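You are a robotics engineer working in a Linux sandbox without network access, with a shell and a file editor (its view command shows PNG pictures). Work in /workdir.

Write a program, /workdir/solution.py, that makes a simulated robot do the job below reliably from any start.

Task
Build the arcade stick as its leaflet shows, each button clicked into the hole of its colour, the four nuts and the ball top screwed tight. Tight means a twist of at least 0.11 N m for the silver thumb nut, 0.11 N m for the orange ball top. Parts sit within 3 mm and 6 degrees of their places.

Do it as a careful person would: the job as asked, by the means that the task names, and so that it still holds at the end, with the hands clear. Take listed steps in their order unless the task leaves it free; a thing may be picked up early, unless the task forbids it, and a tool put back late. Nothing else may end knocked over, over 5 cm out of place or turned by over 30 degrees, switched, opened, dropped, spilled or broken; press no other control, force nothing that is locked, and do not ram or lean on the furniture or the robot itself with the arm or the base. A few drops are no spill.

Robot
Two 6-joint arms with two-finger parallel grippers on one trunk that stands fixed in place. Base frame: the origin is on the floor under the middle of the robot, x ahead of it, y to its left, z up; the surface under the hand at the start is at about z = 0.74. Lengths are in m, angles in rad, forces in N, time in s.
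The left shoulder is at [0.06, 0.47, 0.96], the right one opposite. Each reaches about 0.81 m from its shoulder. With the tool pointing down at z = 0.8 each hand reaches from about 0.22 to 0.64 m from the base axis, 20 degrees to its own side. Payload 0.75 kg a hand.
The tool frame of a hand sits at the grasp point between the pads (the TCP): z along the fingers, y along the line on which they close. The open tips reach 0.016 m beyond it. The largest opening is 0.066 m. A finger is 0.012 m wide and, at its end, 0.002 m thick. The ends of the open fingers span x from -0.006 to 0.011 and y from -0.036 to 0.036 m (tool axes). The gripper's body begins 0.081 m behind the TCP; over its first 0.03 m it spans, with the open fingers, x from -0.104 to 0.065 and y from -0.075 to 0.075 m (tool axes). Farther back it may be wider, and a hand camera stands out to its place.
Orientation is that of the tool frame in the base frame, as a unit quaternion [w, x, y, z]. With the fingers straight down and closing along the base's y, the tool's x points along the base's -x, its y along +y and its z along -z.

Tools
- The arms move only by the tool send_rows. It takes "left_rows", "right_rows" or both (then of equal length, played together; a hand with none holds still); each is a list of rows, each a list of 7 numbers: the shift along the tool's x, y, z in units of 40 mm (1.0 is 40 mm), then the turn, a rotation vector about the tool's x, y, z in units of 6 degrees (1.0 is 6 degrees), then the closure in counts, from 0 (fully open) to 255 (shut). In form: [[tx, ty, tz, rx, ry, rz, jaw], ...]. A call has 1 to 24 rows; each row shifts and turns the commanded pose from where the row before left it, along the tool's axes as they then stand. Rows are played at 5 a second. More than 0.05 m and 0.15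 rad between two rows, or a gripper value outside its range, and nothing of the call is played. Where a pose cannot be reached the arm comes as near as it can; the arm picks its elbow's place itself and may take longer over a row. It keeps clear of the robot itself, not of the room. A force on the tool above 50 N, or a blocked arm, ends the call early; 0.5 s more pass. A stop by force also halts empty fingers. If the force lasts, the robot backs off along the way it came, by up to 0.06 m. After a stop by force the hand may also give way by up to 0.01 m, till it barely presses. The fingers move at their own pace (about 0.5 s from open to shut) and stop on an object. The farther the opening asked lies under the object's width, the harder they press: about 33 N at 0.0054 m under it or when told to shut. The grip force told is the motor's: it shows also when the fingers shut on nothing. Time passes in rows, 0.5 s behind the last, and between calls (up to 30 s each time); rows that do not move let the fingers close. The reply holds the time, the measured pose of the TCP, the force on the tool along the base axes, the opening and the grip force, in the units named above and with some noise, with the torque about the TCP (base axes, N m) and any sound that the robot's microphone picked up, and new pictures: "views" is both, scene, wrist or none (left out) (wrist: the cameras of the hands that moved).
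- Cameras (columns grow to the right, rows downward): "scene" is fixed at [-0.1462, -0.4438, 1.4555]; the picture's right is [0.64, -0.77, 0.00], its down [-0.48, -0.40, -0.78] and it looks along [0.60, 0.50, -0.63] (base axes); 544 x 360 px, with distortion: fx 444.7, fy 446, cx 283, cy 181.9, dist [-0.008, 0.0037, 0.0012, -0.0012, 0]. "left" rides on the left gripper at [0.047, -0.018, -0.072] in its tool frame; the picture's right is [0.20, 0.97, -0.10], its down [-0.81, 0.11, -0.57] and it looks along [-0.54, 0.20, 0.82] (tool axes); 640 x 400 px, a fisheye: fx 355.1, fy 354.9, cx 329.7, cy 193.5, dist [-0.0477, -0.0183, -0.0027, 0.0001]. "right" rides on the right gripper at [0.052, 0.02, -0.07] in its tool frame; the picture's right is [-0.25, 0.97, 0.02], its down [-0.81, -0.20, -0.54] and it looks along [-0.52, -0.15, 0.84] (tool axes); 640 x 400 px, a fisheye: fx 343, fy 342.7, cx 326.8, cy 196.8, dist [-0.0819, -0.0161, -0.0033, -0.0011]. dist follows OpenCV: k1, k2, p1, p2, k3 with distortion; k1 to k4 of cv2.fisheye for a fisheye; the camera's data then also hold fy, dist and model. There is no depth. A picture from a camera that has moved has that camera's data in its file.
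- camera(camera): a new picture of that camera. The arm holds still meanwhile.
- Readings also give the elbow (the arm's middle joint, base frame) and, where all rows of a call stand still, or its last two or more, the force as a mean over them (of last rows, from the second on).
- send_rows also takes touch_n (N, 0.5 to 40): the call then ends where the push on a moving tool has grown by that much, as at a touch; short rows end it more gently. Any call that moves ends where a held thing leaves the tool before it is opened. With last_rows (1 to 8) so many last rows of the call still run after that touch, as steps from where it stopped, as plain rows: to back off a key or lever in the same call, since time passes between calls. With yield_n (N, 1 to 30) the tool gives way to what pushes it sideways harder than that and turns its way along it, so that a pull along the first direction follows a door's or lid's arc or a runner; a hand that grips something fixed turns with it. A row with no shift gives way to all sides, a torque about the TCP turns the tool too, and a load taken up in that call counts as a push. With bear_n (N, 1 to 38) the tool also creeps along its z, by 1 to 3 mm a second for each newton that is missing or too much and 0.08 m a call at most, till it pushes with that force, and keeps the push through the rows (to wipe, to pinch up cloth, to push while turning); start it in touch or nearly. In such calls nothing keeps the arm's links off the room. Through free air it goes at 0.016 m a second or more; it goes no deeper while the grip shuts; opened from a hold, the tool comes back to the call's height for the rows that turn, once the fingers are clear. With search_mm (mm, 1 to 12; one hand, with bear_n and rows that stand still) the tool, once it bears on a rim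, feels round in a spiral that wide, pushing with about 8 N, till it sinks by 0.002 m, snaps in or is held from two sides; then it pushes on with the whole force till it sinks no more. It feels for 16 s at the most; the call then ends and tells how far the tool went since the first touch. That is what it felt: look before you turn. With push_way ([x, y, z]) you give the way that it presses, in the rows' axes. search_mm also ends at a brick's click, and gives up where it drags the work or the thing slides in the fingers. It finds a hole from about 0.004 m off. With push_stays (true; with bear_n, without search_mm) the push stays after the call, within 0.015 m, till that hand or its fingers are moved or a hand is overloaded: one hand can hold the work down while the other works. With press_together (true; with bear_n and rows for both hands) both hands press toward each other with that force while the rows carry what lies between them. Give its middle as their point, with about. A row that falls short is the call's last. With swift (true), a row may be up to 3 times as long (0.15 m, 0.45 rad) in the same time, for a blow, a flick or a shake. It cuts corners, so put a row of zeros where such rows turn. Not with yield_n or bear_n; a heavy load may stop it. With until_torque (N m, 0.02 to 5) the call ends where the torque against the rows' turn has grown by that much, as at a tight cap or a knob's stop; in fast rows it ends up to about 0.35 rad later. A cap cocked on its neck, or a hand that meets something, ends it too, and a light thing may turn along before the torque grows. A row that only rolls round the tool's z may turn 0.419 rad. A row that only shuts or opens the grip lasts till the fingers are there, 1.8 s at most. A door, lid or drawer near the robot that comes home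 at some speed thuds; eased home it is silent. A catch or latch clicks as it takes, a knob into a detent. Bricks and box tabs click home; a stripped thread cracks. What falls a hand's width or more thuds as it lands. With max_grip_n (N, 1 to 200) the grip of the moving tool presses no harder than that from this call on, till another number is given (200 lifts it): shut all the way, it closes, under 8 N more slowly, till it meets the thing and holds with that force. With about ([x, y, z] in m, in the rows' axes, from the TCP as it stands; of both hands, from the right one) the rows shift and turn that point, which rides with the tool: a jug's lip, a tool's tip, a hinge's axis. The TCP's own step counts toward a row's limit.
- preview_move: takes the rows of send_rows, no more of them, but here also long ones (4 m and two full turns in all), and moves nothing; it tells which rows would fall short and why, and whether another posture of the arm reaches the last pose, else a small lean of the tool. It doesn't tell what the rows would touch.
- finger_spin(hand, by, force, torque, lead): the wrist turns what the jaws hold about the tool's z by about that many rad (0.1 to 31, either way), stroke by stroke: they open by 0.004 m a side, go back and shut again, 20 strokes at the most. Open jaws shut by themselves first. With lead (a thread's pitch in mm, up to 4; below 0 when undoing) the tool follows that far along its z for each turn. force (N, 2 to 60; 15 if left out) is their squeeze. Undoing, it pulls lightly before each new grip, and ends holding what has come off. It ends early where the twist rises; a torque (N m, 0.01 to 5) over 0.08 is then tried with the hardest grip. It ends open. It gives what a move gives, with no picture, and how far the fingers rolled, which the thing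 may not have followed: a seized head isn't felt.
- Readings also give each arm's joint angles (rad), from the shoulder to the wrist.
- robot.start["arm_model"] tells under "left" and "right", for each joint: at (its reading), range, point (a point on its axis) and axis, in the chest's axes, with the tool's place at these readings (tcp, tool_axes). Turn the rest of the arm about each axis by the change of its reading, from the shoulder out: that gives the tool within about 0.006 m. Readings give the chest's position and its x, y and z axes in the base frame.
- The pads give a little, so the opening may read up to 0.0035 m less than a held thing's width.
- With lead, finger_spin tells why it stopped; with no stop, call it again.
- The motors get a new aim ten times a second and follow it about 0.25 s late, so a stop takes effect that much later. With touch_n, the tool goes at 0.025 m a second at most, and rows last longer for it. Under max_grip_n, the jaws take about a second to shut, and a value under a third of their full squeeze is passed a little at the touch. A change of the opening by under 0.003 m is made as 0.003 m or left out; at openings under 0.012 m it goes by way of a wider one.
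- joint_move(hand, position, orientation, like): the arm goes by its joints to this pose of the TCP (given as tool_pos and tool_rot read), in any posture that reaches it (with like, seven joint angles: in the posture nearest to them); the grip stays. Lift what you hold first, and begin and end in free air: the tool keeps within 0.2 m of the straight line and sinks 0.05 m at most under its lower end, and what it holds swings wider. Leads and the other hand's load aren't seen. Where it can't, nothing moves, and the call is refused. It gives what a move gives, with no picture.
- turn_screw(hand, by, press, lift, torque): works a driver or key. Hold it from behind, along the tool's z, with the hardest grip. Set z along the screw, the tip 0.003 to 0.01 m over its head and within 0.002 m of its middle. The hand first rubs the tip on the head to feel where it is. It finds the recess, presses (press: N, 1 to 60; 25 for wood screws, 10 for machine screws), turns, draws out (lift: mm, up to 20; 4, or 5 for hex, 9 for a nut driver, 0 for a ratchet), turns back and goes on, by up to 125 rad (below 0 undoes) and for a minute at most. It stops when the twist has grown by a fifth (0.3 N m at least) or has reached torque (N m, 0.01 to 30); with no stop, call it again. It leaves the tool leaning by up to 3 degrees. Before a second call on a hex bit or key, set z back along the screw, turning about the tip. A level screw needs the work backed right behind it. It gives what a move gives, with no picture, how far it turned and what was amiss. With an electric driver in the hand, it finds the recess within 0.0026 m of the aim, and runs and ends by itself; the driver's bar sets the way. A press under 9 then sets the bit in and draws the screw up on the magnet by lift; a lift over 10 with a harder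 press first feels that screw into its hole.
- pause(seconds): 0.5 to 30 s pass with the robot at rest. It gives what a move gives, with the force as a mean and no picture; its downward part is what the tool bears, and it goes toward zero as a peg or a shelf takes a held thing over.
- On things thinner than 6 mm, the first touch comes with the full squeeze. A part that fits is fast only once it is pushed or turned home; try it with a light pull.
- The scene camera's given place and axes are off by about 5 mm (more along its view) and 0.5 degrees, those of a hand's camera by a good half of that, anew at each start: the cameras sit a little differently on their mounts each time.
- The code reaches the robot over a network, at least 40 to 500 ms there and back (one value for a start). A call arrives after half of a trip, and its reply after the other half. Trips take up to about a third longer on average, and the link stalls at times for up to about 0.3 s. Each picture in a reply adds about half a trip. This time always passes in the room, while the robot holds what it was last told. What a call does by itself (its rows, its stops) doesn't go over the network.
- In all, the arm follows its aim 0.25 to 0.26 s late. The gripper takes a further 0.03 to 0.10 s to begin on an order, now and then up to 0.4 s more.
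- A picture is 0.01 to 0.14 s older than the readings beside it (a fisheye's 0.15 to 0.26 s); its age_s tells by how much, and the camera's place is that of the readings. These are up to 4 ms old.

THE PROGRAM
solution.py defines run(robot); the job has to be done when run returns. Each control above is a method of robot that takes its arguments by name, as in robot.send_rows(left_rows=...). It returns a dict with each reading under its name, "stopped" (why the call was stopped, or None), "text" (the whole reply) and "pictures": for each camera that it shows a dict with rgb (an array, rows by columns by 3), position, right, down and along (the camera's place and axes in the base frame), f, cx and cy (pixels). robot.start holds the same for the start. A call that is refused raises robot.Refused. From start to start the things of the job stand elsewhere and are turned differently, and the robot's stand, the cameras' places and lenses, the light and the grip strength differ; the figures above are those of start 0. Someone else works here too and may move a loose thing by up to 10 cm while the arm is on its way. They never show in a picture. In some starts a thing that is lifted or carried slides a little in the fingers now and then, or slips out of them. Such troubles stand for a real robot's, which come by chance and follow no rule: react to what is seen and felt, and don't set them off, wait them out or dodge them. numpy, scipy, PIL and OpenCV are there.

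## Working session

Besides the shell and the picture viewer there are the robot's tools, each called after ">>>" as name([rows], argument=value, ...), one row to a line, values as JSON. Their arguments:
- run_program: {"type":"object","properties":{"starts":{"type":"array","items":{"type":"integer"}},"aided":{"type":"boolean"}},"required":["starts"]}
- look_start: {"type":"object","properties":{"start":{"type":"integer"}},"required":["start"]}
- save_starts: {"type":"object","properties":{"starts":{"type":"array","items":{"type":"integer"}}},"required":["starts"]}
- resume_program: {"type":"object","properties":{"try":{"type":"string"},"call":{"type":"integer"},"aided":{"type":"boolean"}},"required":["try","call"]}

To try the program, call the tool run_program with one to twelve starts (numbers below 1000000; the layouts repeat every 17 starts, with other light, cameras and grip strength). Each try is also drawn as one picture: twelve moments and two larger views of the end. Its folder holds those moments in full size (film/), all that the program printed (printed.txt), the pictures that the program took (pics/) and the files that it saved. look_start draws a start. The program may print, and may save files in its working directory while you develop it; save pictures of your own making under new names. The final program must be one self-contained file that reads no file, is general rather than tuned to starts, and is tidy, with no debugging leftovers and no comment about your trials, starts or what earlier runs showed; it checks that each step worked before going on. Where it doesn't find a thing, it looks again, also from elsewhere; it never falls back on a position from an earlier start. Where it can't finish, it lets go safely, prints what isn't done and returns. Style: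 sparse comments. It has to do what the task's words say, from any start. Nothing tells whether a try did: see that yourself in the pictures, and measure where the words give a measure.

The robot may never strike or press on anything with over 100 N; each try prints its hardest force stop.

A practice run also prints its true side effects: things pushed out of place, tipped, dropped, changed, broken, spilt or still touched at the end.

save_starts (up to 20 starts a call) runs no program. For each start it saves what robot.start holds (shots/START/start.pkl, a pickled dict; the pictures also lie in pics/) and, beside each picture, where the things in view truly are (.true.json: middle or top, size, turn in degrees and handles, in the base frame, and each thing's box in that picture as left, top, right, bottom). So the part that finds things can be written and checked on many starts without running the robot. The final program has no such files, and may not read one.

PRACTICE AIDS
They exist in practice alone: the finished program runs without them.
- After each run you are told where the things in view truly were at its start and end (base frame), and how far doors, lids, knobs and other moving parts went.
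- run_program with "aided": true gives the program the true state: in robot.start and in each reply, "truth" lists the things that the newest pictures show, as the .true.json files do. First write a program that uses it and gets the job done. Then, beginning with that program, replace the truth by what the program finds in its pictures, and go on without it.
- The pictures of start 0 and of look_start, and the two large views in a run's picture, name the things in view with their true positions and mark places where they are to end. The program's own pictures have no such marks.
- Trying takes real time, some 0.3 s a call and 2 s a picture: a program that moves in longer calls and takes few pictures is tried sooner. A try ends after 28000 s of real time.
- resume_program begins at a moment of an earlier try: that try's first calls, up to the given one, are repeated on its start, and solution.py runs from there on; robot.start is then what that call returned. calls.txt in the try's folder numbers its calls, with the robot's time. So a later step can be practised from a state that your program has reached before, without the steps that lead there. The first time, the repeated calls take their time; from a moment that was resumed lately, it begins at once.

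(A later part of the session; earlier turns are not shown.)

```bash
cd /workdir && cat src/g_find.py
```

```text
MAT_COLOUR, UNSEEN_COLOUR = vec(100, 140, 114), vec(160, 135, 100)
BENCH_MIDDLE, BENCH_HALF = vec(0.46, 0.08, 0.748), (0.3, 0.72)
BENCH_DEPTH, BENCH_END, GROUND_PITCH = 450, 580, 3 * MM
RESTING_SLACK = vec(4 * MM, 4 * MM, 1.2 * MM, 0.03, 0.03, 0.3)


def grid(half_x, half_y, pitch):
    xs, ys = (np.arange(-round(half / pitch), round(half / pitch) + 1) * pitch for half in (half_x, half_y))
    return np.stack(np.meshgrid(xs, ys, [0.0]), -1)[:, :, 0]


def ramp(x, low, high):
    return np.clip((x - low) / (high - low), 0, 1)


def tones(rgb):
    """Redness, blueness and brightness on a log scale."""
    red, green, blue = np.moveaxis(np.log(rgb + 8), -1, 0)
    return red - green, blue - green, np.log((rgb.max(-1) + 8) / 148)


def likeness(kind, rgb):
    red, blue, light = tones(rgb)
    if kind == "mat":
        return ramp(red, -0.12, -0.22) * ramp(light, -1.1, -0.8)
    if kind in ("red", "board"):
        return ramp(red, 0.35, 0.6) * ramp(red + blue, -0.05, 0.25)
    if kind == "ball":
        return ramp(red, 0.3, 0.45) * ramp(blue, -0.35, -0.6) * ramp(red + blue, 0.7, 0.3)
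    if kind == "yellow":
        return ramp(abs(red - 0.15), 0.35, 0.25) * ramp(blue, -0.45, -0.85)
    if kind == "green":
        return ramp(red, -0.36, -0.55) * ramp(blue, -0.24, -0.42)
    if kind == "blue":
        return ramp(blue, 0.15, 0.35)
    if kind == "case":
        return ramp(light, -0.2, -0.45) * ramp(np.ptp(rgb, axis=-1), 30, 17)
    if kind == "panel":
        return ramp(rgb.min(-1), 110, 140) * ramp(np.hypot(red, blue), 0.3, 0.18)
    if kind in ("sleeve", "washer"):
        dark = ramp(light, -0.3, -1.0) if kind == "sleeve" else ramp(light, 0, -0.4)
        return dark * ramp(np.ptp(rgb, axis=-1), 30, 14)
    grey = ramp(np.hypot(red, blue), 0.3, 0.05)
    return grey if kind == "lever" else grey * ramp(light, -0.6, 0.3)


def match(view, kind, pattern, pitch, pose, span, yaws):
    """Slides and turns a flat pattern about a pose to where the picture agrees with it best."""
    half = np.array(pattern.shape[::-1]) // 2 * pitch
    plane = grid(half[0] + span, half[1] + span, pitch)
    best = (-np.inf, pose)
    for yaw in yaws:
        frame = pose.turned(turn(UP * yaw))
        rgb, free = view.sample(frame(plane))
        score = cv2.matchTemplate(np.float32((2 * likeness(kind, rgb) - 1) * free), np.float32(pattern), cv2.TM_CCORR)
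        row, column = np.unravel_index(score.argmax(), score.shape)
        if score.max() > best[0]:
            best = (score.max(), Pose(frame(plane[row, column] + vec(*half, 0)), frame.R))
    return best[1]


def pattern_of(kind, pitch):
    plane = grid(140, 95, pitch)[..., :2]
    x, y = abs(plane[..., 0]), plane[..., 1]
    if kind == "case":
        return np.where((x < 123) & (abs(y) < 78), 1.0, np.where((x > 129) | (abs(y) > 84), -1.5, 0.0))
    pattern = np.where((x < 125) & (y < 80) & (y > -50), 1.0, -1.0)
    for place, radius in [(SEAT, 28)] + [(place, 12 if colour == "white" else 18) for colour, place in HOLES]:
        pattern[norm(plane - place) < radius] = -1.5
    return pattern


def spot(view, thing, span, swing):
    """Fits the case or the panel in one picture, up to span and swing away from where it is believed to be."""
    size, pose = thing.shape.radius / np.hypot(125, 80), thing.pose + thing.shape.middle
    for pitch, step in ((6, 8 * DEG), (3, 2 * DEG)):
        yaws = np.arange(-round(swing / step), round(swing / step) + 1) * step
        pose = match(view, thing.kind, pattern_of(thing.kind, pitch), pitch * size, pose, span, yaws)
        span, swing = 12 * MM, 6 * DEG
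    poses = [pose - thing.shape.middle]
    if thing.kind == "case":
        poses.append(poses[0].turned(turn(UP * np.pi)))
    reaches = (16, 10, 6, 4, 3, 2) if thing.kind == "case" else (6, 6, 4, 3, 2)
    return max((Fit([view], thing.shape, pose, [0.02] * 3 + [0.08] * 3, reaches) for pose in poses), key=merit)


def merit(fit):
    return fit.support * min(fit.share / 0.6, 1)


def mosaic(views, plane):
    total, weights = 0, 1e-9
    for view in views:
        rgb, free = view.sample(plane)
        sight = view.pose.p - plane
        weight = free * sight[..., 2] ** 6 / norm(sight) ** 8
        total, weights = total + rgb * weight[..., None], weights + weight
    return (total + 1e-9 * UNSEEN_COLOUR) / weights[..., None]


def layers(views, plane):
    return {height: mosaic(views, plane + UP * height * MM) for height in (1, 12, 33)}


def blobs(picture, radius, span):
    """High where a patch of about this radius stands out and does not run on as a line beyond span."""
    patch, beyond = (cv2.GaussianBlur(np.float32(picture), (0, 0), width * radius) for width in (0.55, 1.6))
    for shift in ring(span, 0, count=32)[:16, :2].round().astype(int):
        beyond = np.maximum(beyond, 0.85 * np.minimum(np.roll(patch, shift, (0, 1)), np.roll(patch, -shift, (0, 1))))
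    return patch - beyond


def outside(points, solid):
    """How far points lie outside a convex solid, seen from above."""
    corners = cv2.convexHull(np.float32(solid[:, :2]))[:, 0]
    normals = unit((np.roll(corners, -1, 0) - corners) @ np.array([[0, -1], [1, 0]]))
    return (points[..., :2] @ normals.T - (corners * normals).sum(1)).max(-1)


def resting_poses(kind, shape, place, cocked=False):
    """The ways in which a part can rest about a place: standing, on its side, on its head, or cocked."""
    yaws = {"board": range(0, 180, 10), "lever": range(0, 90, 10)}.get(kind, (0,))
    groups = [[turn(UP * yaw * DEG) for yaw in yaws]]
    for tilt in TOPPLED_TILTS.get(kind, ()) + (25, 45, 65) * cocked:
        yaws = range(0, 1 if tilt == 180 else 180 if kind == "sleeve" else 360, 20)
        groups.append([turn(UP * yaw * DEG) @ turn(EY * tilt * DEG) for yaw in yaws])
    points = np.vstack(shape.solids)
    return [[Pose(place - R @ shape.middle * FLAT - UP * ((points @ R[2]).min() + 5 * MM * (0.2 < R[2, 2] < 0.99)), R)
             for R in turns] for turns in groups]


def best_views(views, point, radius, count):
    rim = (ring(radius, 0, count=12) + point)[None]
    scores = [view.sample(rim)[1].mean() ** 3 / norm(view.pose.p - point) for view in views]
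    return [views[i] for rank, i in enumerate(np.argsort(scores)[::-1][:count]) if scores[i] > 0.1 * rank * max(scores)]


class World:
    """What the pictures have shown: the things, their common size and where the mat is bare."""

    def __init__(self):
        self.scale, self.shapes, self.things = 1.0, {}, []
        self.resize(0.965)
        self.case = Thing("case", flat_pose(BENCH_MIDDLE + 0.04 * EX, -np.pi / 2), self.shapes)
        self.panel = Thing("panel", flat_pose(BENCH_MIDDLE + vec(0.02, 0.2, 0.014)), self.shapes)
        self.ground = grid(*BENCH_HALF, GROUND_PITCH) + BENCH_MIDDLE * vec(1, 1, 0)
        self.bare = self.seen = self.level = self.backdrop = None
        self.misses, self.first_views, self.first_places = [], [], []

    @property
    def size(self):
        return self.scale * MM

    @property
    def face(self):
        """What shows of the work from above."""
        return self.case if self.panel.seat is None else self.panel

    @property
    def deck(self):
        return self.face.pose.p[2] + (FLOOR if self.face is self.case else PLATE) * self.size

    def resize(self, factor):
        self.scale *= factor
        self.shapes.update(part_shapes(self.scale))

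    def of_kind(self, kind):
        return [thing for thing in self.things if thing.kind == kind]

    def missing(self, kind):
        return PARTS[kind] - len(self.of_kind(kind))

    def clear_view(self, view, thing=None):
        """The view without what other things hide."""
        point = None if thing is None else thing.middle
        others = [other for other in self.things if other is not thing]
        if point is not None:
            line = point + unit(view.pose.p - point) * np.arange(0.01, 0.2, 0.005)[:, None]
            others = [other for other in others if other.seat is None and any(
                ((outside(line, solid) < thing.shape.radius) & (line[:, 2] < solid[:, 2].max() + 0.01)).any()
                and outside(point, solid) > 0 for solid in other.solids)]
        return view.without([solid for other in others for solid in other.solids])

    def note_ground(self, view):
        plane = self.ground + UP * (self.level + 3 * MM)
        rgb, free = self.clear_view(view).sample(plane)
        weight = free / norm(view.pose.p - plane) ** 2
        self.bare += weight * likeness("mat", rgb)
        self.seen += weight

    def open_ground(self, besides):
        """How far each place on the mat lies from its edge, from fixtures and from things."""
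        free = np.uint8(self.bare > 0.78 * self.seen)
        for thing in self.things:
            near = norm((self.ground - thing.middle)[..., :2]) < thing.shape.radius + 0.03
            if thing is not besides:
                free[near] &= outside(self.ground[near], np.vstack(thing.solids)) > 4 * MM * (thing is self.case)
        return cv2.distanceTransform(free, cv2.DIST_L2, 5) * GROUND_PITCH

    def bare_spots(self, thing, arms):
        """Poses in which to put a thing down within the reach of both these arms, each with a cost for being cramped."""
        groups = resting_poses(thing.kind, thing.shape, UP * self.level)
        poses = groups[0][::2] + [pose for group in groups[1:] for pose in group[::2] if thing.toppled]
        far = sum((np.maximum(norm((self.ground - arm.shoulder)[..., :2]) - 0.5, 0) / 0.1) ** 2 for arm in arms)
        far += norm(self.ground - thing.middle * FLAT)
        ground, spots = self.open_ground(thing), []
        for pose in poses:
            footprint = outside(grid(0.066, 0.066, GROUND_PITCH), pose(np.vstack(thing.shape.solids))) < 0
            spare = cv2.erode(ground, np.uint8(footprint))
            cramped = np.where(spare > 5 * MM, 12 * np.exp(-spare / 0.005), np.inf)
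            cost = far + cramped
            for _ in range(max(12 // len(poses), 4)):
                if np.isfinite(cost.min()):
                    cell = np.unravel_index(cost.argmin(), cost.shape)
                    cost[norm(self.ground - self.ground[cell]) < 0.04] = np.inf
                    spots.append((pose + self.ground[cell], cramped[cell]))
        return spots

    def find_big(self, views, thing, span):
        swing = 48 * DEG if thing is self.case else np.pi
        fit = max((spot(view, thing, span, swing) for view in views), key=merit)
        if merit(fit) > 0.5:
            thing.pose = flat_pose(fit.pose.p, fit.pose.yaw)
        return merit(fit) > 0.5

    def calibrate(self, views, rough=False):
        sightings = []
        for view, thing in itertools.product(views, (self.case, self.panel)):
            fit = (spot(view, thing, 0.04, 8 * DEG) if rough
                   else Fit([view], thing.shape, thing.pose, [5 * MM] * 3 + [0.02] * 3, (10, 6, 3, 2)))
            if fit.support > 0.6 and fit.share > 0.25:
                sightings.append((thing, fit.marks[0]))
        self.resize(adjust(sightings))
        self.level = self.case.pose.p[2] - FEET * self.size
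        for view in views:
            view.arm.settle(view)

    def take_stock(self, views):
        if not (self.find_big(views, self.case, 0.22) and self.find_big(views, self.panel, 0.25)):
            return False
        self.things = [self.case, self.panel]
        for rough in (True, False, False):
            self.calibrate(views, rough)
        self.find_backdrop(views)
        self.find_loose(views)
        self.first_views, self.first_places = views, [(thing.kind, thing.middle) for thing in self.things]
        # The washer lies across two blocks, which fingers that close from the sides would catch with it.
        self.misses = [Pose(thing.pose.p, self.backdrop.R @ turn(UP * yaw)) for thing in self.of_kind("washer")
                       for yaw in (-0.5, 0.5)]
        return True

    def find_loose(self, views, lost=None, fallen=()):
        """Adds the missing parts that rest on the bench; fallen holds graded poses elsewhere for the lost kind."""
        plane = grid(*BENCH_HALF, 2 * MM) + vec(*BENCH_MIDDLE[:2], self.level)
        for _ in range(2):
            clear, kinds = [self.clear_view(view) for view in views], list(filter(self.missing, PARTS))
            pictures = layers(clear, plane) if kinds else None
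            for kind in kinds:
                found = self.search(clear, pictures, plane, kind) + list(fallen) * (kind == lost)
                for grade, pose in sorted(found, key=first, reverse=True):
                    thing = Thing(kind, pose, self.shapes)
                    if grade > 0.45 and self.missing(kind) and self.vacant(thing.foot, kind):
                        self.things.append(thing)
                        thing.merit = grade  # DEV
                    elif grade > 0.45: log('   rej', kind, round(grade, 2), (pose.p / MM).round())  # DEV
        self.bare, self.seen = np.zeros((2,) + self.ground.shape[:2])
        for view in views:
            self.note_ground(view)

    def review(self, views, kind, seats):
        """Finds everything loose anew; a part of the given kind may also have fallen onto the work or into a seat."""
        face, hidden = self.face, self.hidden_by()
        uncovered = [view.without(hidden, 0) for view in views]
        for thing in dict.fromkeys((face, self.panel)):
            rough = max((spot(view, thing, 0.12, 32 * DEG) for view in uncovered), key=merit)
            if merit(rough) < 0.4 and thing is not face:
                rough = max((spot(view, thing, 0.3, np.pi) for view in uncovered), key=merit)
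            fit = max((Fit(best_views(uncovered, pose.p, 0.09, 5), thing.shape, pose, [4 * MM] * 3 + [0.02] * 3)
                       for pose in (thing.pose, rough.pose)), key=lambda fit: fit.support)
            log('review', thing.kind, merit(rough), fit.support, (fit.pose.p - thing.pose.p) / MM)  # DEV
            if fit.support > 0.45:
                thing.pose = fit.pose
        self.put_work(flat_pose(face.pose.p, face.pose.yaw))
        self.things = [thing for thing in self.things if thing.kind not in PARTS or thing.seat is not None]
        self.find_loose(views, kind, self.search_work(views, kind, seats) if kind in PARTS else ())

    def search_work(self, views, kind, seats):
        """Graded poses of a part that has fallen onto the work or into one of these seats."""
        if kind == "sleeve" and seats and self.sleeved(views):
            return [(2, self.case.pose @ seats[0])]
        views, shape = [view.without(self.hidden_by(), 2, self.deck - MM) for view in views], self.shapes[kind]
        plane = self.face.pose(grid(122, 77, 2) * self.size) * FLAT + UP * self.deck
        found = self.search(views, layers(views, plane), plane, kind)
        for seat in seats * (kind != "sleeve"):
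            pose = self.case.pose @ seat
            place = pose.p * FLAT + UP * self.deck
            rgb = mosaic(views, place + ring(4 * MM, 0)[None])
            if kind not in BUTTONS or np.mean(likeness(kind, rgb) * (rgb.max(-1) > 95)) > 0.5:
                fit = Fit(best_views(views, place, 0.02, 4), shape, pose, [0.5 * MM, 0.5 * MM, 4 * MM] + [0.01] * 3)
                found.append((1.2 * fit.support * (norm(fit.pose.p - pose.p - 2 * MM * UP) < 5.5 * MM), fit.pose))
                if kind in BUTTONS:
                    found.append(self.fit_resting(views, kind, place, True))
        log('   fallen?', kind, [(round(g, 2), (p.p / MM).round().tolist(), round(p.tilt / DEG)) for g, p in found if g > 0.3])  # DEV
        return found

    def sleeved(self, views):
        """Whether the lever's bright shaft shows dark right down to the panel."""
        shaft = self.panel.pose(box(SEAT[:1], SEAT[1:], range(2, 12)) * self.size)
        log('   sleeved', likeness("sleeve", mosaic(views, shaft[None])).mean(), mosaic(views, shaft[None]).mean((0, 1)))  # DEV
        return likeness("sleeve", mosaic(views, shaft[None])).mean() > 0.6

    def search(self, views, pictures, plane, kind):
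        """Graded poses of parts of a kind that rest on the plane."""
        shape, pitch = self.shapes[kind], norm(plane[0, 1] - plane[0, 0])
        score = np.max([blobs(likeness(kind, pictures[height]), shape.radius / pitch, shape.span / pitch)
                        for height in ((33,) if kind == "lever" else (1, 12))], axis=0) * np.where(self.on_bench(plane), 1, 0.2)
        peaks = (score == ndimage.maximum_filter(score, int(shape.radius / pitch) * 2 + 1)) & (score > 0.03)
        places = [place for place in plane[peaks][np.argsort(-score[peaks])] if self.vacant(place, kind)]
        found = []
        for place in places[:self.missing(kind) + 16]:
            if sum(grade > 0.8 for grade, _ in found) < self.missing(kind):
                grade, pose = self.fit_resting(views, kind, place)
                found.append((grade - 0.5 * self.lookalike(kind, pose) if grade > 0.45 else 0, pose))
        return found

    def lookalike(self, kind, pose):
        """How well something that lay there from the start, and was not such a part, passes for one."""
        shape = self.shapes[kind]
        views = best_views(self.first_views, pose(shape.middle), min(shape.radius, 0.02), 4)
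        if not views or any(other == kind and norm(place - pose(shape.middle)) < 0.025 for other, place in self.first_places):
            return 0
        fit = Fit(views, shape, pose, RESTING_SLACK, (6, 4, 2))
        return merit(fit) * self.resemblance(views, kind, fit.pose)

    def find_backdrop(self, views):
        """The leaflet stands behind the middle of the mat's far edge."""
        plane = self.ground + UP * self.level
        mat = ndimage.binary_opening(likeness("mat", mosaic(views, plane)) > 0.7, iterations=5)
        mat &= (abs(self.case.pose.inv(plane)[..., :2]) < (0.42, 0.26)).all(-1)
        angle = cv2.minAreaRect(np.float32(plane[mat][:, :2] / MM))[2] * DEG
        away = turn(UP * wrap(angle, np.pi / 2))
        depth, across, _ = (plane[mat] @ away).T
        self.backdrop = Pose(away @ vec(depth.max() + 25 * MM, (across.min() + across.max()) / 2, self.level), away)

    def on_bench(self, points):
        depth, across, _ = np.moveaxis(-self.backdrop.inv(points) / self.size, -1, 0)
        return (depth > 0) & (depth < BENCH_DEPTH) & (abs(across) < BENCH_END) & (points[..., 0] > PEDESTAL_EDGE[0] - 0.02)

    def floor_under(self, thing):
        floors = vec(self.level - MAT * self.size, self.level, self.deck)
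        return floors[floors < thing.foot[2] + 4 * MM].max(initial=floors[0])

    def vacant(self, place, kind):
        room = min(0.6 * self.shapes[kind].radius, 8 * MM)
        solids = [solid for thing in self.things[1:] if thing.seat is None for solid in thing.solids]
        solids.append(self.case.pose(box((-125, 125), (-80, 80), (FLOOR,)) * self.size))
        return all(outside(place, solid) > room or solid[:, 2].max() < place[2] + 2 * MM for solid in solids)

    def fit_resting(self, views, kind, place, cocked=False):
        shape = self.shapes[kind]
        views = best_views(views, place + UP * 12 * MM, min(shape.radius, 0.02), 4)
        pitch = max(shape.radius / 10, 1.8 * MM)
        levels = (-MAT, 0, MAT) if kind in ("board", "washer") else (-MAT, -MAT / 2, 0)
        levels = [z for z in levels if z >= 0 or place[2] < self.level + MM]
        shifts = np.vstack([grid(6 * pitch, 6 * pitch, pitch).reshape(-1, 3) + UP * z * self.size for z in levels])
        found, cocked = [(0, None)], cocked or kind == "lever"
        for poses in resting_poses(kind, shape, place, cocked) if views else ():
            for pose in scan(views, shape, poses, shifts, 0.8 * pitch)[:2]:
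                fit = (Fit(views, shape, pose, RESTING_SLACK * (1, 1, 3, 6, 6, 1), (10, 6, 4, 2)) if cocked and pose.tilt
                       else Fit(views, shape, pose, RESTING_SLACK, (6, 4, 2)))
                found.append((merit(fit) * self.resemblance(views, kind, fit.pose), fit.pose))
            if max(map(first, found)) > 0.8:
                break
        return max(found, key=first)

    def refind(self, view, thing):
        """Takes a loose thing's exact place from a close picture; another height or posture has to fit clearly better."""
        view, shape = self.clear_view(view, thing), thing.shape
        pitch = np.clip(shape.radius / 10, 1.2 * MM, 2 * MM)

        def fitted(pose, sinking):
            rocking = 0.1 if pose.tilt > 0.5 else 0.005
            return Fit([view], shape, pose, [3 * MM, 3 * MM, sinking, rocking, rocking, 0.1], (8, 5, 3, 2))

        fit = fitted(scan([view], shape, [thing.pose], grid(8 * MM, 8 * MM, pitch).reshape(-1, 3), 0.8 * pitch)[0], 0.5 * MM)
        rivals = [fitted(fit.pose, 3 * MM)]
        if thing.kind in TOPPLED_TILTS and (thing.toppled or merit(fit) < 0.65):
            place = thing.middle * FLAT + UP * max(self.floor_under(thing), self.level)
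            grade, pose = self.fit_resting([view], thing.kind, place)
            rivals += [fitted(pose, 0.5 * MM)] if grade > 0.6 else []
        if max(map(merit, rivals)) > merit(fit) + 0.05: log('   rivals', merit(fit), [(round(merit(r), 2), round(float(r.pose(shape.middle)[2] - thing.middle[2]) / MM, 1)) for r in rivals])  # DEV
        fit = max([fit] + [rival for rival in rivals if merit(rival) > merit(fit) + 0.1], key=merit)
        note('refind', view, thing, fit, merit(fit))  # DEV
        if merit(fit) < 0.4:
            raise Astray(f"the {thing.name} is not where it was")
        before, thing.pose = thing.pose, fit.pose
        if before.axis @ fit.pose.axis < 0.93:
            raise Trouble(f"the {thing.name} lies another way than it seemed")

    def hidden_by(self, thing=None):
        """What stands out from the work's face, of the seated parts other than this thing."""
        return [np.maximum(solid, (-1, -1, self.deck)) for other in self.things for solid in other.solids
                if other.seat is not None and other not in (thing, self.face) and solid[:, 2].max() > self.deck]

    def follow_work(self, view, load=None):
        """Takes the case's exact place from a picture; a larger shift is believed only where it fits clearly better."""
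        face, slack = self.face, vec(2 * MM, 2 * MM, 0.7 * MM, 0.002, 0.002, 0.015)
        height = UP * (self.level + (FEET if face is self.case else FEET + RIM) * self.size)
        view = view.without(self.hidden_by(), 0).without(load.solids if load else [], 3)

        def fitted(pose, slack, reaches):
            return Fit([view], face.shape, flat_pose(pose.p * FLAT + height, pose.yaw), slack, reaches)

        fit, wider = fitted(face.pose, slack / (5, 5, 1, 1, 1, 3), (4, 3, 2)), fitted(face.pose, slack, (12, 7, 4, 2))
        if max(fit.support, wider.support) < 0.7:
            wider = max(wider, fitted(spot(view, face, 0.025, 8 * DEG).pose, slack, (12, 7, 4, 2)), key=merit)
        fit = wider if wider.support > fit.support + 0.03 else fit
        note('work', view, face, fit)  # DEV
        if fit.support < 0.45:
            raise Astray("the case is not where it was")
        self.put_work(fit.pose)

    def seated(self, view, thing):
        """Whether a picture shows a part down on its seat."""
        if thing is not self.panel:
            self.follow_work(view, thing)
        if thing.kind == "sleeve":
            return self.sleeved([view])
        view = view.without(self.hidden_by(thing))
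        if thing.kind == "washer":
            pose = scan([view], thing.shape, [thing.pose], np.arange(12)[:, None] * MM * UP, MM)[0]
            fit = max((Fit([view], thing.shape, start, [0.2 * MM, 0.2 * MM, 3 * MM] + [0.005] * 3, (5, 3, 2))
                       for start in (thing.pose, pose)), key=merit)
        else:
            fit = Fit([view], thing.shape, thing.pose, [4 * MM] * 3 + [0.04] * 3, (12, 7, 4, 2))
        note('inspect', view, thing, fit)  # DEV
        if (fit.pose.p - thing.pose.p)[2] > 3 * MM or fit.pose.tilt * thing.shape.radius > 3.5 * MM or fit.support < 0.33:
            return False
        if thing is self.panel:
            self.put_work(flat_pose(fit.pose.p, fit.pose.yaw))
        return True

    def put_work(self, face_pose):
        self.case.pose = face_pose if self.face is self.case else face_pose @ self.panel.seat.inv
        for thing in self.things:
            if thing.seat is not None:
                thing.pose = self.case.pose @ thing.seat

    def resemblance(self, views, kind, pose):
        """About 1 where the kind's colour fills the outline and does not go on beyond it."""
        shape = self.shapes[kind]
        solid = shape.solids[0]
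        inner = pose(solid.mean(0) + (solid - solid.mean(0)) * vec(0.5, 0.7)[:, None, None])
        around = (ring(shape.span, 0) + pose(shape.middle))[None]
        filled = np.concatenate([[0]] + [likeness(kind, rgb)[free] for rgb, free in (v.sample(inner) for v in views)])
        beyond = np.percentile(likeness(kind, mosaic(views, around)), 85) if kind in ("nut", "white", "sleeve") else 0.3
        return (ramp(filled.mean(), 0, 0.4 if kind in TINTS else 0.15) * (1.2 - 0.4 * ramp(beyond, 0.15, 0.45))
                * (1 if self.on_bench(pose.p) else 0.55))


def balance(arm, views):
    """Scales a camera's colours so that the mat has its usual green."""
    plane = grid(0.15, 0.3, 5 * MM) + BENCH_MIDDLE
    pixels = np.vstack([rgb[free] for rgb, free in (view.sample(plane) for view in views)])
    red, blue, light = tones(pixels)
    factor = MAT_COLOUR / np.median(pixels[(red + blue < -0.25) & (red < -0.08) & (light > -0.9)], axis=0)
    arm.gain = arm.gain * factor
    for view in views:
        view.rgb *= np.float32(factor)
```

```bash
cd /workdir && cat src/h_arm.py src/j_hands.py
```

```text
WIDEST, PICTURE_AGE = 0.066, 0.35
SAG = vec(0, -18, -8, 0, 0, 0) * 1e-3
FRICTION = vec(5.5, 13, 8, 2.5, 3, 6) * 1e-3
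STIFFNESS = vec(43, 265, 227, 10.4, 60, 10.4)


class Trouble(Exception):
    """A step did not work out and has to be looked at again."""


class Astray(Trouble):
    """Things may not be where they were believed to be."""


# A picture that shows too little can also make a fit break down.
SETBACKS = (Trouble, ValueError, IndexError, cv2.error)


class Arm(Linkage):
    """Moves one arm by true poses, aiming beyond them by what its soft joints are learnt to lag."""

    def __init__(self, robot, side):
        super().__init__(robot.start, side)
        self.robot, self.jaw, self.drags = robot, WIDEST, []
        self.load = self.hold = self.grasp = self.origin = self.last_view = self.fitted = None
        self.read(robot.start)
        self.lag = np.c_[SAG, FRICTION]
        self.lag_doubt = np.tile(np.diag([4e-3, 1e-3]) ** 2, (6, 1, 1))
        self.aim, self.in_step = self.q + SAG, False

    def read(self, reply):
        self.q, self.opening = self.inverse(self.told_tool(reply)), reply[self.side + "_width"]

    @property
    def tool(self):
        return self.forward(self.q + self.offsets)

    @property
    def holding(self):
        return self.load is not None and self.opening > 3 * MM

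    def call(self, control, **arguments):
        try:
            reply = getattr(self.robot, control)(**arguments)
        except self.robot.Refused as refusal:
            self.lose_step()
            raise Trouble(f"the {self.side} arm refused: {refusal}") from None
        self.read(reply)
        if self.fitted is not None:
            self.fitted.clicked |= any(sound in reply["text"].partition("heard")[2] for sound in ("snap", "click"))
        return reply

    def send(self, rows, **options):
        closure = int(np.clip(round(255 * (1 - self.jaw / WIDEST)), 0, 255))
        return self.call("send_rows", **{self.side + "_rows": [[*map(float, row), closure] for row in rows]}, **options)

    def lose_step(self):
        self.aim, self.in_step = self.q + self.lag[:, 0], False
        self.lag_doubt[:, 0, 0] += 0.01 ** 2

    def jump(self, goal):
        """Goes there by the joints, after which the robot's own aim is known again."""
        aim = self.inverse(goal) - self.offsets + SAG
        pose = self.forward(aim)
        self.call("joint_move", hand=self.side, position=pose.p.tolist(),
                  orientation=np.roll(Rotation.from_matrix(pose.R).as_quat(), 1).tolist(),
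                  like=np.insert(aim * self.signs, 2, 0).tolist())
        self.aim, self.in_step, self.lag[:, 0] = aim, True, SAG

    def course(self, start, goal, pace):
        """Joint angles that take the tool along a straight line while the wrist's joints turn evenly."""
        ends = [self.inverse(pose) for pose in (start, goal)]
        count = int(max(norm(goal.p - start.p), 0.3 * abs(ends[1] - ends[0]).max()) / pace) + 1
        course = np.linspace(*ends, count + 1)[1:]
        for q, point in zip(course, np.linspace(start.p, goal.p, count + 1)[1:-1]):
            for free in (3, 3, 2, 2):
                tool, frames = self.frames(q)
                levers = np.cross(frames[:free, 1], tool.p - frames[:free, 0])
                q[:free] += np.linalg.lstsq(levers.T, point - tool.p, rcond=0.02)[0]
                q[2] = max(q[2], STRAIGHTEST)
        return course - self.offsets

    def rows_to(self, aim, swift):
        aim = np.clip(aim, JOINT_LOW - JOINT_SPARE, JOINT_HIGH + JOINT_SPARE)
        step = self.forward(self.aim).inv @ self.forward(aim)
        count = int(max(norm(step.p) / 0.048, norm(turn_of(step.R)) / (0.43 if swift else 0.145))) + 1
        poses = [self.forward(q) for q in np.linspace(self.aim, aim, count + 1)]
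        self.aim = aim
        steps = [a.inv @ b for a, b in zip(poses, poses[1:])]
        return [np.r_[step.p / 0.04, turn_of(step.R) / (6 * DEG)] for step in steps]

    def give(self, q, force):
        """How far the joints yield when the fingertips push with this force."""
        tool, frames = self.frames(q + self.offsets)
        return (np.cross(tool(FINGERTIP) - frames[:, 0], force) * frames[:, 1]).sum(1) / STIFFNESS

    def play(self, aims, jaw=None, **options):
        """Sends joint aims as rows, after setting the jaw if one is given."""
        rows = [row for aim in aims for row in self.rows_to(aim, "swift" in options)]
        if jaw is not None:
            self.jaw, rows = jaw, [np.zeros(6)] + rows
        for start in range(0, len(rows), 24):
            reply = self.send(rows[start:start + 24], **options)
            if reply["stopped"] or "short" in reply["text"]:
                self.lose_step()
                bumped = reply["stopped"] and "left the tool" not in reply["stopped"]
                raise (Astray if bumped else Trouble)(f"the {self.side} arm: {reply['stopped'] or 'out of reach'}")
            if self.load is not None and not self.holding:
                raise Trouble(f"the {self.load.name} slipped out of the fingers")
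        return reply

    def rub(self, goal, width):
        """While the arm bears down, the wrist alone sweeps the fingertips over a small square about the goal."""
        tool, frames = self.frames(self.q + self.offsets)
        levers = np.cross(frames[3:5, 1], tool(FINGERTIP) - frames[3:5, 0])[:, :2]
        middle = self.aim.copy()
        middle[3:5] = self.q[3:5] + self.lag[3:5, 0] + np.linalg.solve(levers.T, (goal(FINGERTIP) - tool(FINGERTIP))[:2])
        slow = np.r_[-1, np.linspace(-1, 1, 20), -0.3, 0]
        fast = np.r_[0, np.resize([1, 1, -1, -1], 20), 0, 0]
        sweep = np.c_[slow, fast] * (width / norm(levers) + self.lag[3:5, 1])
        return self.play([middle + np.r_[0, 0, 0, turns, 0] for turns in sweep])

    def move(self, *goals, pace=0.04, free=True, push=0.0, **options):
        course = [q for a, b in zip((self.tool,) + goals, goals) for q in self.course(a, b, pace)]
        before, turning, way, aims = self.q, self.q, np.zeros(6), []
        for q in course:
            moved = abs(q - turning) > 6e-4
            way, turning = np.where(moved, np.sign(q - turning), way), np.where(moved, q, turning)
            aims.append(q + self.lag[:, 0] + way * self.lag[:, 1])
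        aims.insert(-1, aims[-1] - 0.5 * way * self.lag[:, 1])
        aims += [aims[-1] + self.give(course[-1], -UP * force) for force in np.linspace(0, push, int(push / 4 + 1.9))[1:]]
        reply = self.play(aims, **options)
        if free:
            self.learn_lag(course[-1] - self.q, way, abs(course[-1] - before)[:5].max())
        return reply

    def reach(self, goal, tolerance, tries=4):
        """Comes down on the goal until it is met or something is in the way; from one side the friction repeats itself."""
        lag = self.lag.copy()
        for attempt in range(tries):
            if norm((self.tool(FINGERTIP) - goal(FINGERTIP)) / (tolerance, tolerance, 1.5 * MM)) < 1:
                break
            self.move(goal + 3 * MM * UP, goal, pace=0.01)
            if (self.tool.p - goal.p)[2] > (4 if attempt else 9) * MM:
                self.lag = lag
                break

    def learn_lag(self, shortfall, way, travel):
        self.lag_doubt[:, 0, 0] += (8e-4 + 0.02 * min(travel, 0.3)) ** 2
        self.lag_doubt[:, 1, 1] += 1.5e-4 ** 2
        effect = np.c_[np.ones(6), way]
        spread = np.einsum("jab,jb->ja", self.lag_doubt, effect)
        gain = spread / ((spread * effect).sum(1) + (2e-3 + 0.02 * min(travel, 0.1)) ** 2)[:, None] * abs(way)[:, None]
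        self.lag += gain * np.clip(shortfall, -0.015, 0.015)[:, None]
        self.lag[:, 1] = np.clip(self.lag[:, 1], 0.4 * FRICTION, 2 * FRICTION)
        self.lag_doubt -= gain[:, :, None] * spread[:, None, :]

    def grip(self, opening, **options):
        self.jaw = opening
        return self.send([np.zeros(6)], **options)

    def gaze(self, R, point, distance, aside=0.0):
        """The tool's pose, turned by R, that shows the point in the free band above the fingertips."""
        return Pose(point - R @ self.mount(distance * unit(vec(aside, -0.41, 1))), R)

    def look(self):
        time.sleep(PICTURE_AGE)
        view = self.view(self.robot.camera(camera=self.side)["pictures"][self.side], self.opening)
        view.mask_fingers()
        self.q, self.last_view = view.joints, view
        return view

    def outlook(self):
        """A view in the tool's frame, to tell what the fingers and the load would hide."""
        view = copy.copy(self.last_view)
        view.tool, view.pose, view.opening = Pose(), self.mount, max(self.jaw, self.opening)
        view.mask_fingers()
        return view.without([self.hold(solid) for solid in self.load.shape.solids] if self.load else [], 3)


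def hand_pose(point, yaw, lean=0.0):
    """Fingers down, the camera looking along yaw, the tips leaning that way by lean."""
    return Pose(point, turn(UP * yaw) @ turn(EY * (np.pi - lean)))


# Where each hand looks from: x, y, z, then yaw, lean and roll in degrees.
LOOKOUTS = {
    "left": ((.28, .4, .99, 0, -10, 0), (.44, .38, .98, 0, 0, 0), (.53, .22, .97, -10, 10, 0), (.43, .1, .96, -10, 0, 0),
             (.27, .12, .98, 0, -10, 0), (.45, .2, .95, 70, 0, 0), (.33, .3, .88, -20, 25, 0),
             (.35, .33, .96, -85, 5, 0), (.52, .2, .93, -80, 10, 15), (.5, .48, .94, -90, 0, 0)),
    "right": ((.28, -.32, .98, 0, -10, 0), (.44, -.33, .98, 0, 0, 0), (.53, -.2, .97, 0, 10, 0),
              (.42, -.06, .96, 10, 0, 0), (.27, -.05, .98, 0, -10, 0), (.4, -.12, .95, -70, 0, 0),
              (.33, -.22, .88, 25, 25, 0), (.33, -.27, .96, 85, 5, 0), (.52, -.06, .93, 80, 15, -15),
              (.53, -.3, .94, 90, 0, 0))}
DETOURS = np.array([(0, 0, 0, 0, 0, 0), (-.02, .04, -.015, 15, 0, 0), (-.01, -.04, -.015, -15, 8, 0)])


def lookout(x, y, z, yaw, lean, roll):
    pose = hand_pose((x, y, z), yaw * DEG, lean * DEG)
    return pose @ Pose(R=turn(-EX * roll * DEG))


class Hands:
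    """Looking, fetching and carrying with two arms, one at a time."""

    def __init__(self, robot):
        self.arms = [Arm(robot, side) for side in ("left", "right")]
        self.world, self.busy, self.tours, self.poor_views = World(), None, 0, []

    def rest(self, arm):
        return hand_pose(arm.shoulder + vec(0.28, 0, 0.01), 0)

    def tour(self, arm):
        """Pictures from all of an arm's lookouts, which lie a little elsewhere each time."""
        poses = [arm.drawn_in(lookout(*(spot + DETOURS[self.tours % len(DETOURS)]))) for spot in LOOKOUTS[arm.side]]
        arm.jaw, views = WIDEST, []
        arm.jump(poses[0])
        for pose in poses:
            if arm.margins(pose).min() > -0.1:
                arm.move(pose, pose)
                views.append(arm.look())
        arm.move(self.rest(arm))
        return views

    def survey(self):
        self.arms[0].jump(self.rest(self.arms[0]))
        views = []
        for arm in self.arms[::-1]:
            own = self.tour(arm)
            arm.find_mount(own)
            for view in own:
                arm.settle(view)
                view.mask_fingers()
            balance(arm, own)
            views += own
        self.tours += 1
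        if not self.world.take_stock(views):
            raise Trouble("the case or the panel was not found")
        log('survey', len(self.world.things), self.world.scale, [arm.offsets / DEG for arm in self.arms])  # DEV

    def look_around(self, kind, seats):
        self.engage(None)
        self.world.review([view for arm in self.arms for view in self.tour(arm)], kind, seats)
        self.tours += 1
        log('looked around', [(t.kind, (t.pose.p / MM).round().tolist(), round(t.pose.tilt / DEG)) for t in self.world.of_kind(kind) if t.seat is None], len(self.world.things))  # DEV

    def engage(self, arm):
        """Sends the other arm to its rest."""
        if self.busy not in (None, arm):
            self.travel(self.busy, self.rest(self.busy))
        self.busy = arm

    def travel(self, arm, goal):
        """Goes to a pose over the things in between, as low as is safe."""
        self.engage(arm)
        room, goal = Room(self.world, arm.load), arm.drawn_in(goal)
        if arm.margins(goal).min() < -0.15:
            raise Trouble(f"the {arm.side} arm cannot bend that way")
        for rise in np.arange(0, 0.16, 0.012):
            height = max(arm.tool.p[2], goal.p[2]) + rise
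            over = [arm.drawn_in(pose + UP * (height - pose.p[2])) for pose in (arm.tool, goal)]
            if room.clear(arm, [arm.forward(q + arm.offsets) for q in arm.course(*over, 0.012)], 12 * MM):
                break
        if not arm.in_step:
            arm.move(over[0])
            arm.jump(over[0])
        stairs = [goal + UP * step for step in (0.024, 0.01) if goal.p[2] + step < height - 5 * MM]
        arm.move(*over, over[1], *stairs, goal)

    def look_at(self, arm, point, marks, like, distance):
        """Looks at a point from where many of the marks show, with the hand turned nearly like the given pose."""
        room, outlook, options = Room(self.world, arm.load), arm.outlook(), []
        yaws = np.r_[like.yaw + np.pi + vec(-80, -40, 0, 40, 80) * DEG, heading(point - arm.shoulder)]
        turns = [like.R] + [hand_pose(point, yaw, lean * DEG).R for yaw in yaws for lean in (-20, -5, 10, 25, 40)]
        for R, farther, aside in itertools.product(turns, (1, 1.25, 1.6), (-0.6, 0, 0.6)):
            pose = arm.gaze(R, point, distance * farther, aside)
            share = np.average(outlook.sample(pose.inv(marks)[None])[1][0], weights=(norm(marks - point) + 0.04) ** -2)
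            grazing = max(0.6 - unit(pose(arm.mount.p) - point)[2], 0)
            poor = sum(norm(pose(arm.mount.p) - eye) < 0.03 for eye in self.poor_views)
            effort = norm(turn_of(R @ like.R.T)) + 8 * norm(pose.p - like.p)
            options.append((0.3 / (share + 0.02) + 5 * grazing + poor + effort, pose))
        for _, pose in sorted(options, key=first):
            if np.isfinite(strain(arm, pose)) and room.clear(arm, [pose], 10 * MM):
                self.travel(arm, pose)
                return arm.look()
        raise Trouble(f"the {arm.side} hand has no free view")

    def view_work(self, arm, point, like=None):
        """Looks at a point of the work: closely with the hand nearly like a given pose, or else widely."""
        face, distance = self.world.face, 0.15 if like else 0.2
        like = like or arm.gaze(hand_pose(point, heading(point - arm.shoulder), 12 * DEG).R, point, distance)
        return self.look_at(arm, point, face.pose(face.shape.lines[::3, 0]), like, distance)

    def pick(self, arm, thing, grip):
        world, shape, arm.jaw = self.world, thing.shape, grip.opening
        world.misses.append(thing.pose @ grip.tool)
        view = self.look_at(arm, (thing.middle + thing.pose(grip.point)) / 2, np.vstack(thing.solids),
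                            thing.pose @ grip.tool, 0.12 + shape.height / 2 + shape.radius / 3)
        world.refind(view, thing)
        goal = thing.squared @ grip.tool
        sunk = world.floor_under(thing) - goal(finger_solids(0)[0])[:, 2].min()
        goal += UP * max(sunk, 0)
        self.travel(arm, goal + 7 * MM * UP)
        arm.reach(goal, (1.2 if thing.kind in SCREWED else 1.8) * MM)
        if (arm.tool.p - goal.p)[2] > 4 * MM:
            raise Astray(f"the fingers did not get down to the {thing.name}")
        if sunk > 0:
            arm.move(goal - MM * UP, pace=0.004, free=False, push=2)
        arm.grip(0, max_grip_n=200)
        log('gripped', thing.kind, arm.opening / MM, grip.width / MM, goal.inv(arm.tool.p) / MM)  # DEV
        if abs(arm.opening + 1.5 * MM - grip.width) > 4 * MM:
            raise Astray(f"the fingers missed the {thing.name}")
        hold = arm.tool.inv @ thing.pose
        hold = hold.turned(turn_onto(hold.axis, unit(hold.axis * (EX + UP))), hold(grip.point))
        arm.move(goal + 0.018 * UP, pace=0.01, free=False)
        log('   rose', (arm.tool.p - goal.p) / MM)  # DEV
        if (arm.tool.p - goal.p)[2] < 4 * MM:
            raise Astray(f"the {thing.name} did not come up")
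        arm.load, arm.hold, arm.grasp, arm.origin = thing, hold - EY * hold(grip.point)[1], grip, thing.squared
        arm.move(goal + 0.035 * UP, pace=0.015)
        world.misses.pop()
        self.check_hold(arm, arm.look())

    def check_hold(self, arm, view):
        """Sees how the load sits in the fingers; a slip is believed only where it fits clearly better."""
        thing = arm.load
        thing.pose = view.tool @ arm.hold
        frame = flat_pose(thing.pose(arm.grasp.point), heading(view.tool.R[:, 1]))
        firm = Fit([view], thing.shape, thing.pose, [0.3 * MM, MM, 0.3 * MM, 0.002, 0.002, 0.02], (8, 5, 3, 2), frame)
        slid = max((Fit([view], thing.shape, thing.pose @ flat_pose(0 * UP, twist), [0.5 * MM, 3 * MM, 3 * MM, 0.03, 0.01, 0.05],
                        (16, 10, 6, 4, 2), frame) for twist in ((0, -0.5, 0.5) if thing.kind == "lever" else (0,))), key=merit)
        fit = slid if slid.support > firm.support + 0.08 else firm
        note('hold', view, thing, fit, firm.support, slid.support)  # DEV
        if fit.support > 0.45:
            thing.pose, arm.hold = fit.pose, view.tool.inv @ fit.pose

    def let_go(self, arm):
        if arm.load is not None:
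            arm.load.pose, arm.load = arm.tool @ arm.hold, None
        opening = arm.jaw if arm.jaw > arm.opening - MM else min(arm.opening + 9 * MM, WIDEST)
        arm.move(arm.drawn_in(arm.tool + 0.03 * UP), pace=0.015, jaw=opening)

    def put_down(self, arm, pose):
        thing, goal = arm.load, pose @ arm.grasp.tool
        points = np.vstack(thing.shape.solids)
        goal += UP * (pose(points)[:, 2].min() - (goal @ arm.hold)(points)[:, 2].min())
        goal += FLAT * (pose(thing.shape.middle) - (goal @ arm.hold)(thing.shape.middle))
        self.travel(arm, goal + 0.012 * UP)
        arm.move(goal + 4 * MM * UP, pace=0.01)
        arm.move(goal - 0.5 * MM * UP, pace=0.004, free=False, push=1.5)
        self.let_go(arm)
        thing.pose = pose + (thing.middle - pose(thing.shape.middle)) * FLAT

    def relay(self, arm, spot):
        """Puts the load down on a spot of the mat, after a look whether that is still bare."""
        solid, goal = spot(arm.load.shape.solids[0]) * FLAT + UP * self.world.level, spot @ arm.grasp.tool
        marks = np.vstack([solid.mean(0) + (solid - solid.mean(0)) * share for share in (0.2, 0.5, 0.75, 1)])
        self.world.misses.append(goal)
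        view = self.look_at(arm, marks.mean(0), marks, goal, 0.13 + arm.grasp.point[2])
        self.check_hold(arm, view)
        rgb, free = self.world.clear_view(view).sample(marks[None])
        log('   bare', likeness("mat", rgb)[free].sum() / (free.sum() + 1e-9), free.mean())  # DEV
        if likeness("mat", rgb)[free].sum() < 0.7 * free.sum() - 1:
            raise Astray(f"something lies where the {arm.load.name} was to be put down")
        self.put_down(arm, spot)
        self.world.misses.pop()

    def fetch(self, things, goal):
        """Gets one of these parts into a hand that can bring it to the goal; gives the last leg of the way."""
        for _ in range(4):
            leg, thing = min(((plan_leg(self.world, self.arms, thing, goal), thing) for thing in things),
                             key=lambda plan: plan[0].cost)
            if not np.isfinite(leg.cost):
                raise Astray(f"there is no way to bring the {thing.name} to its place")
            log('LEG', thing.kind, leg.arm.side, round(leg.grip.lean / DEG), leg.final, leg.start.p / MM, leg.end.p / MM, leg.cost)  # DEV
            thing.pose, things = leg.start, [thing]
            self.pick(leg.arm, thing, leg.grip)
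            if leg.final:
                return leg
            self.relay(leg.arm, leg.end)
        raise Trouble(f"the {things[0].name} did not get within reach")
```

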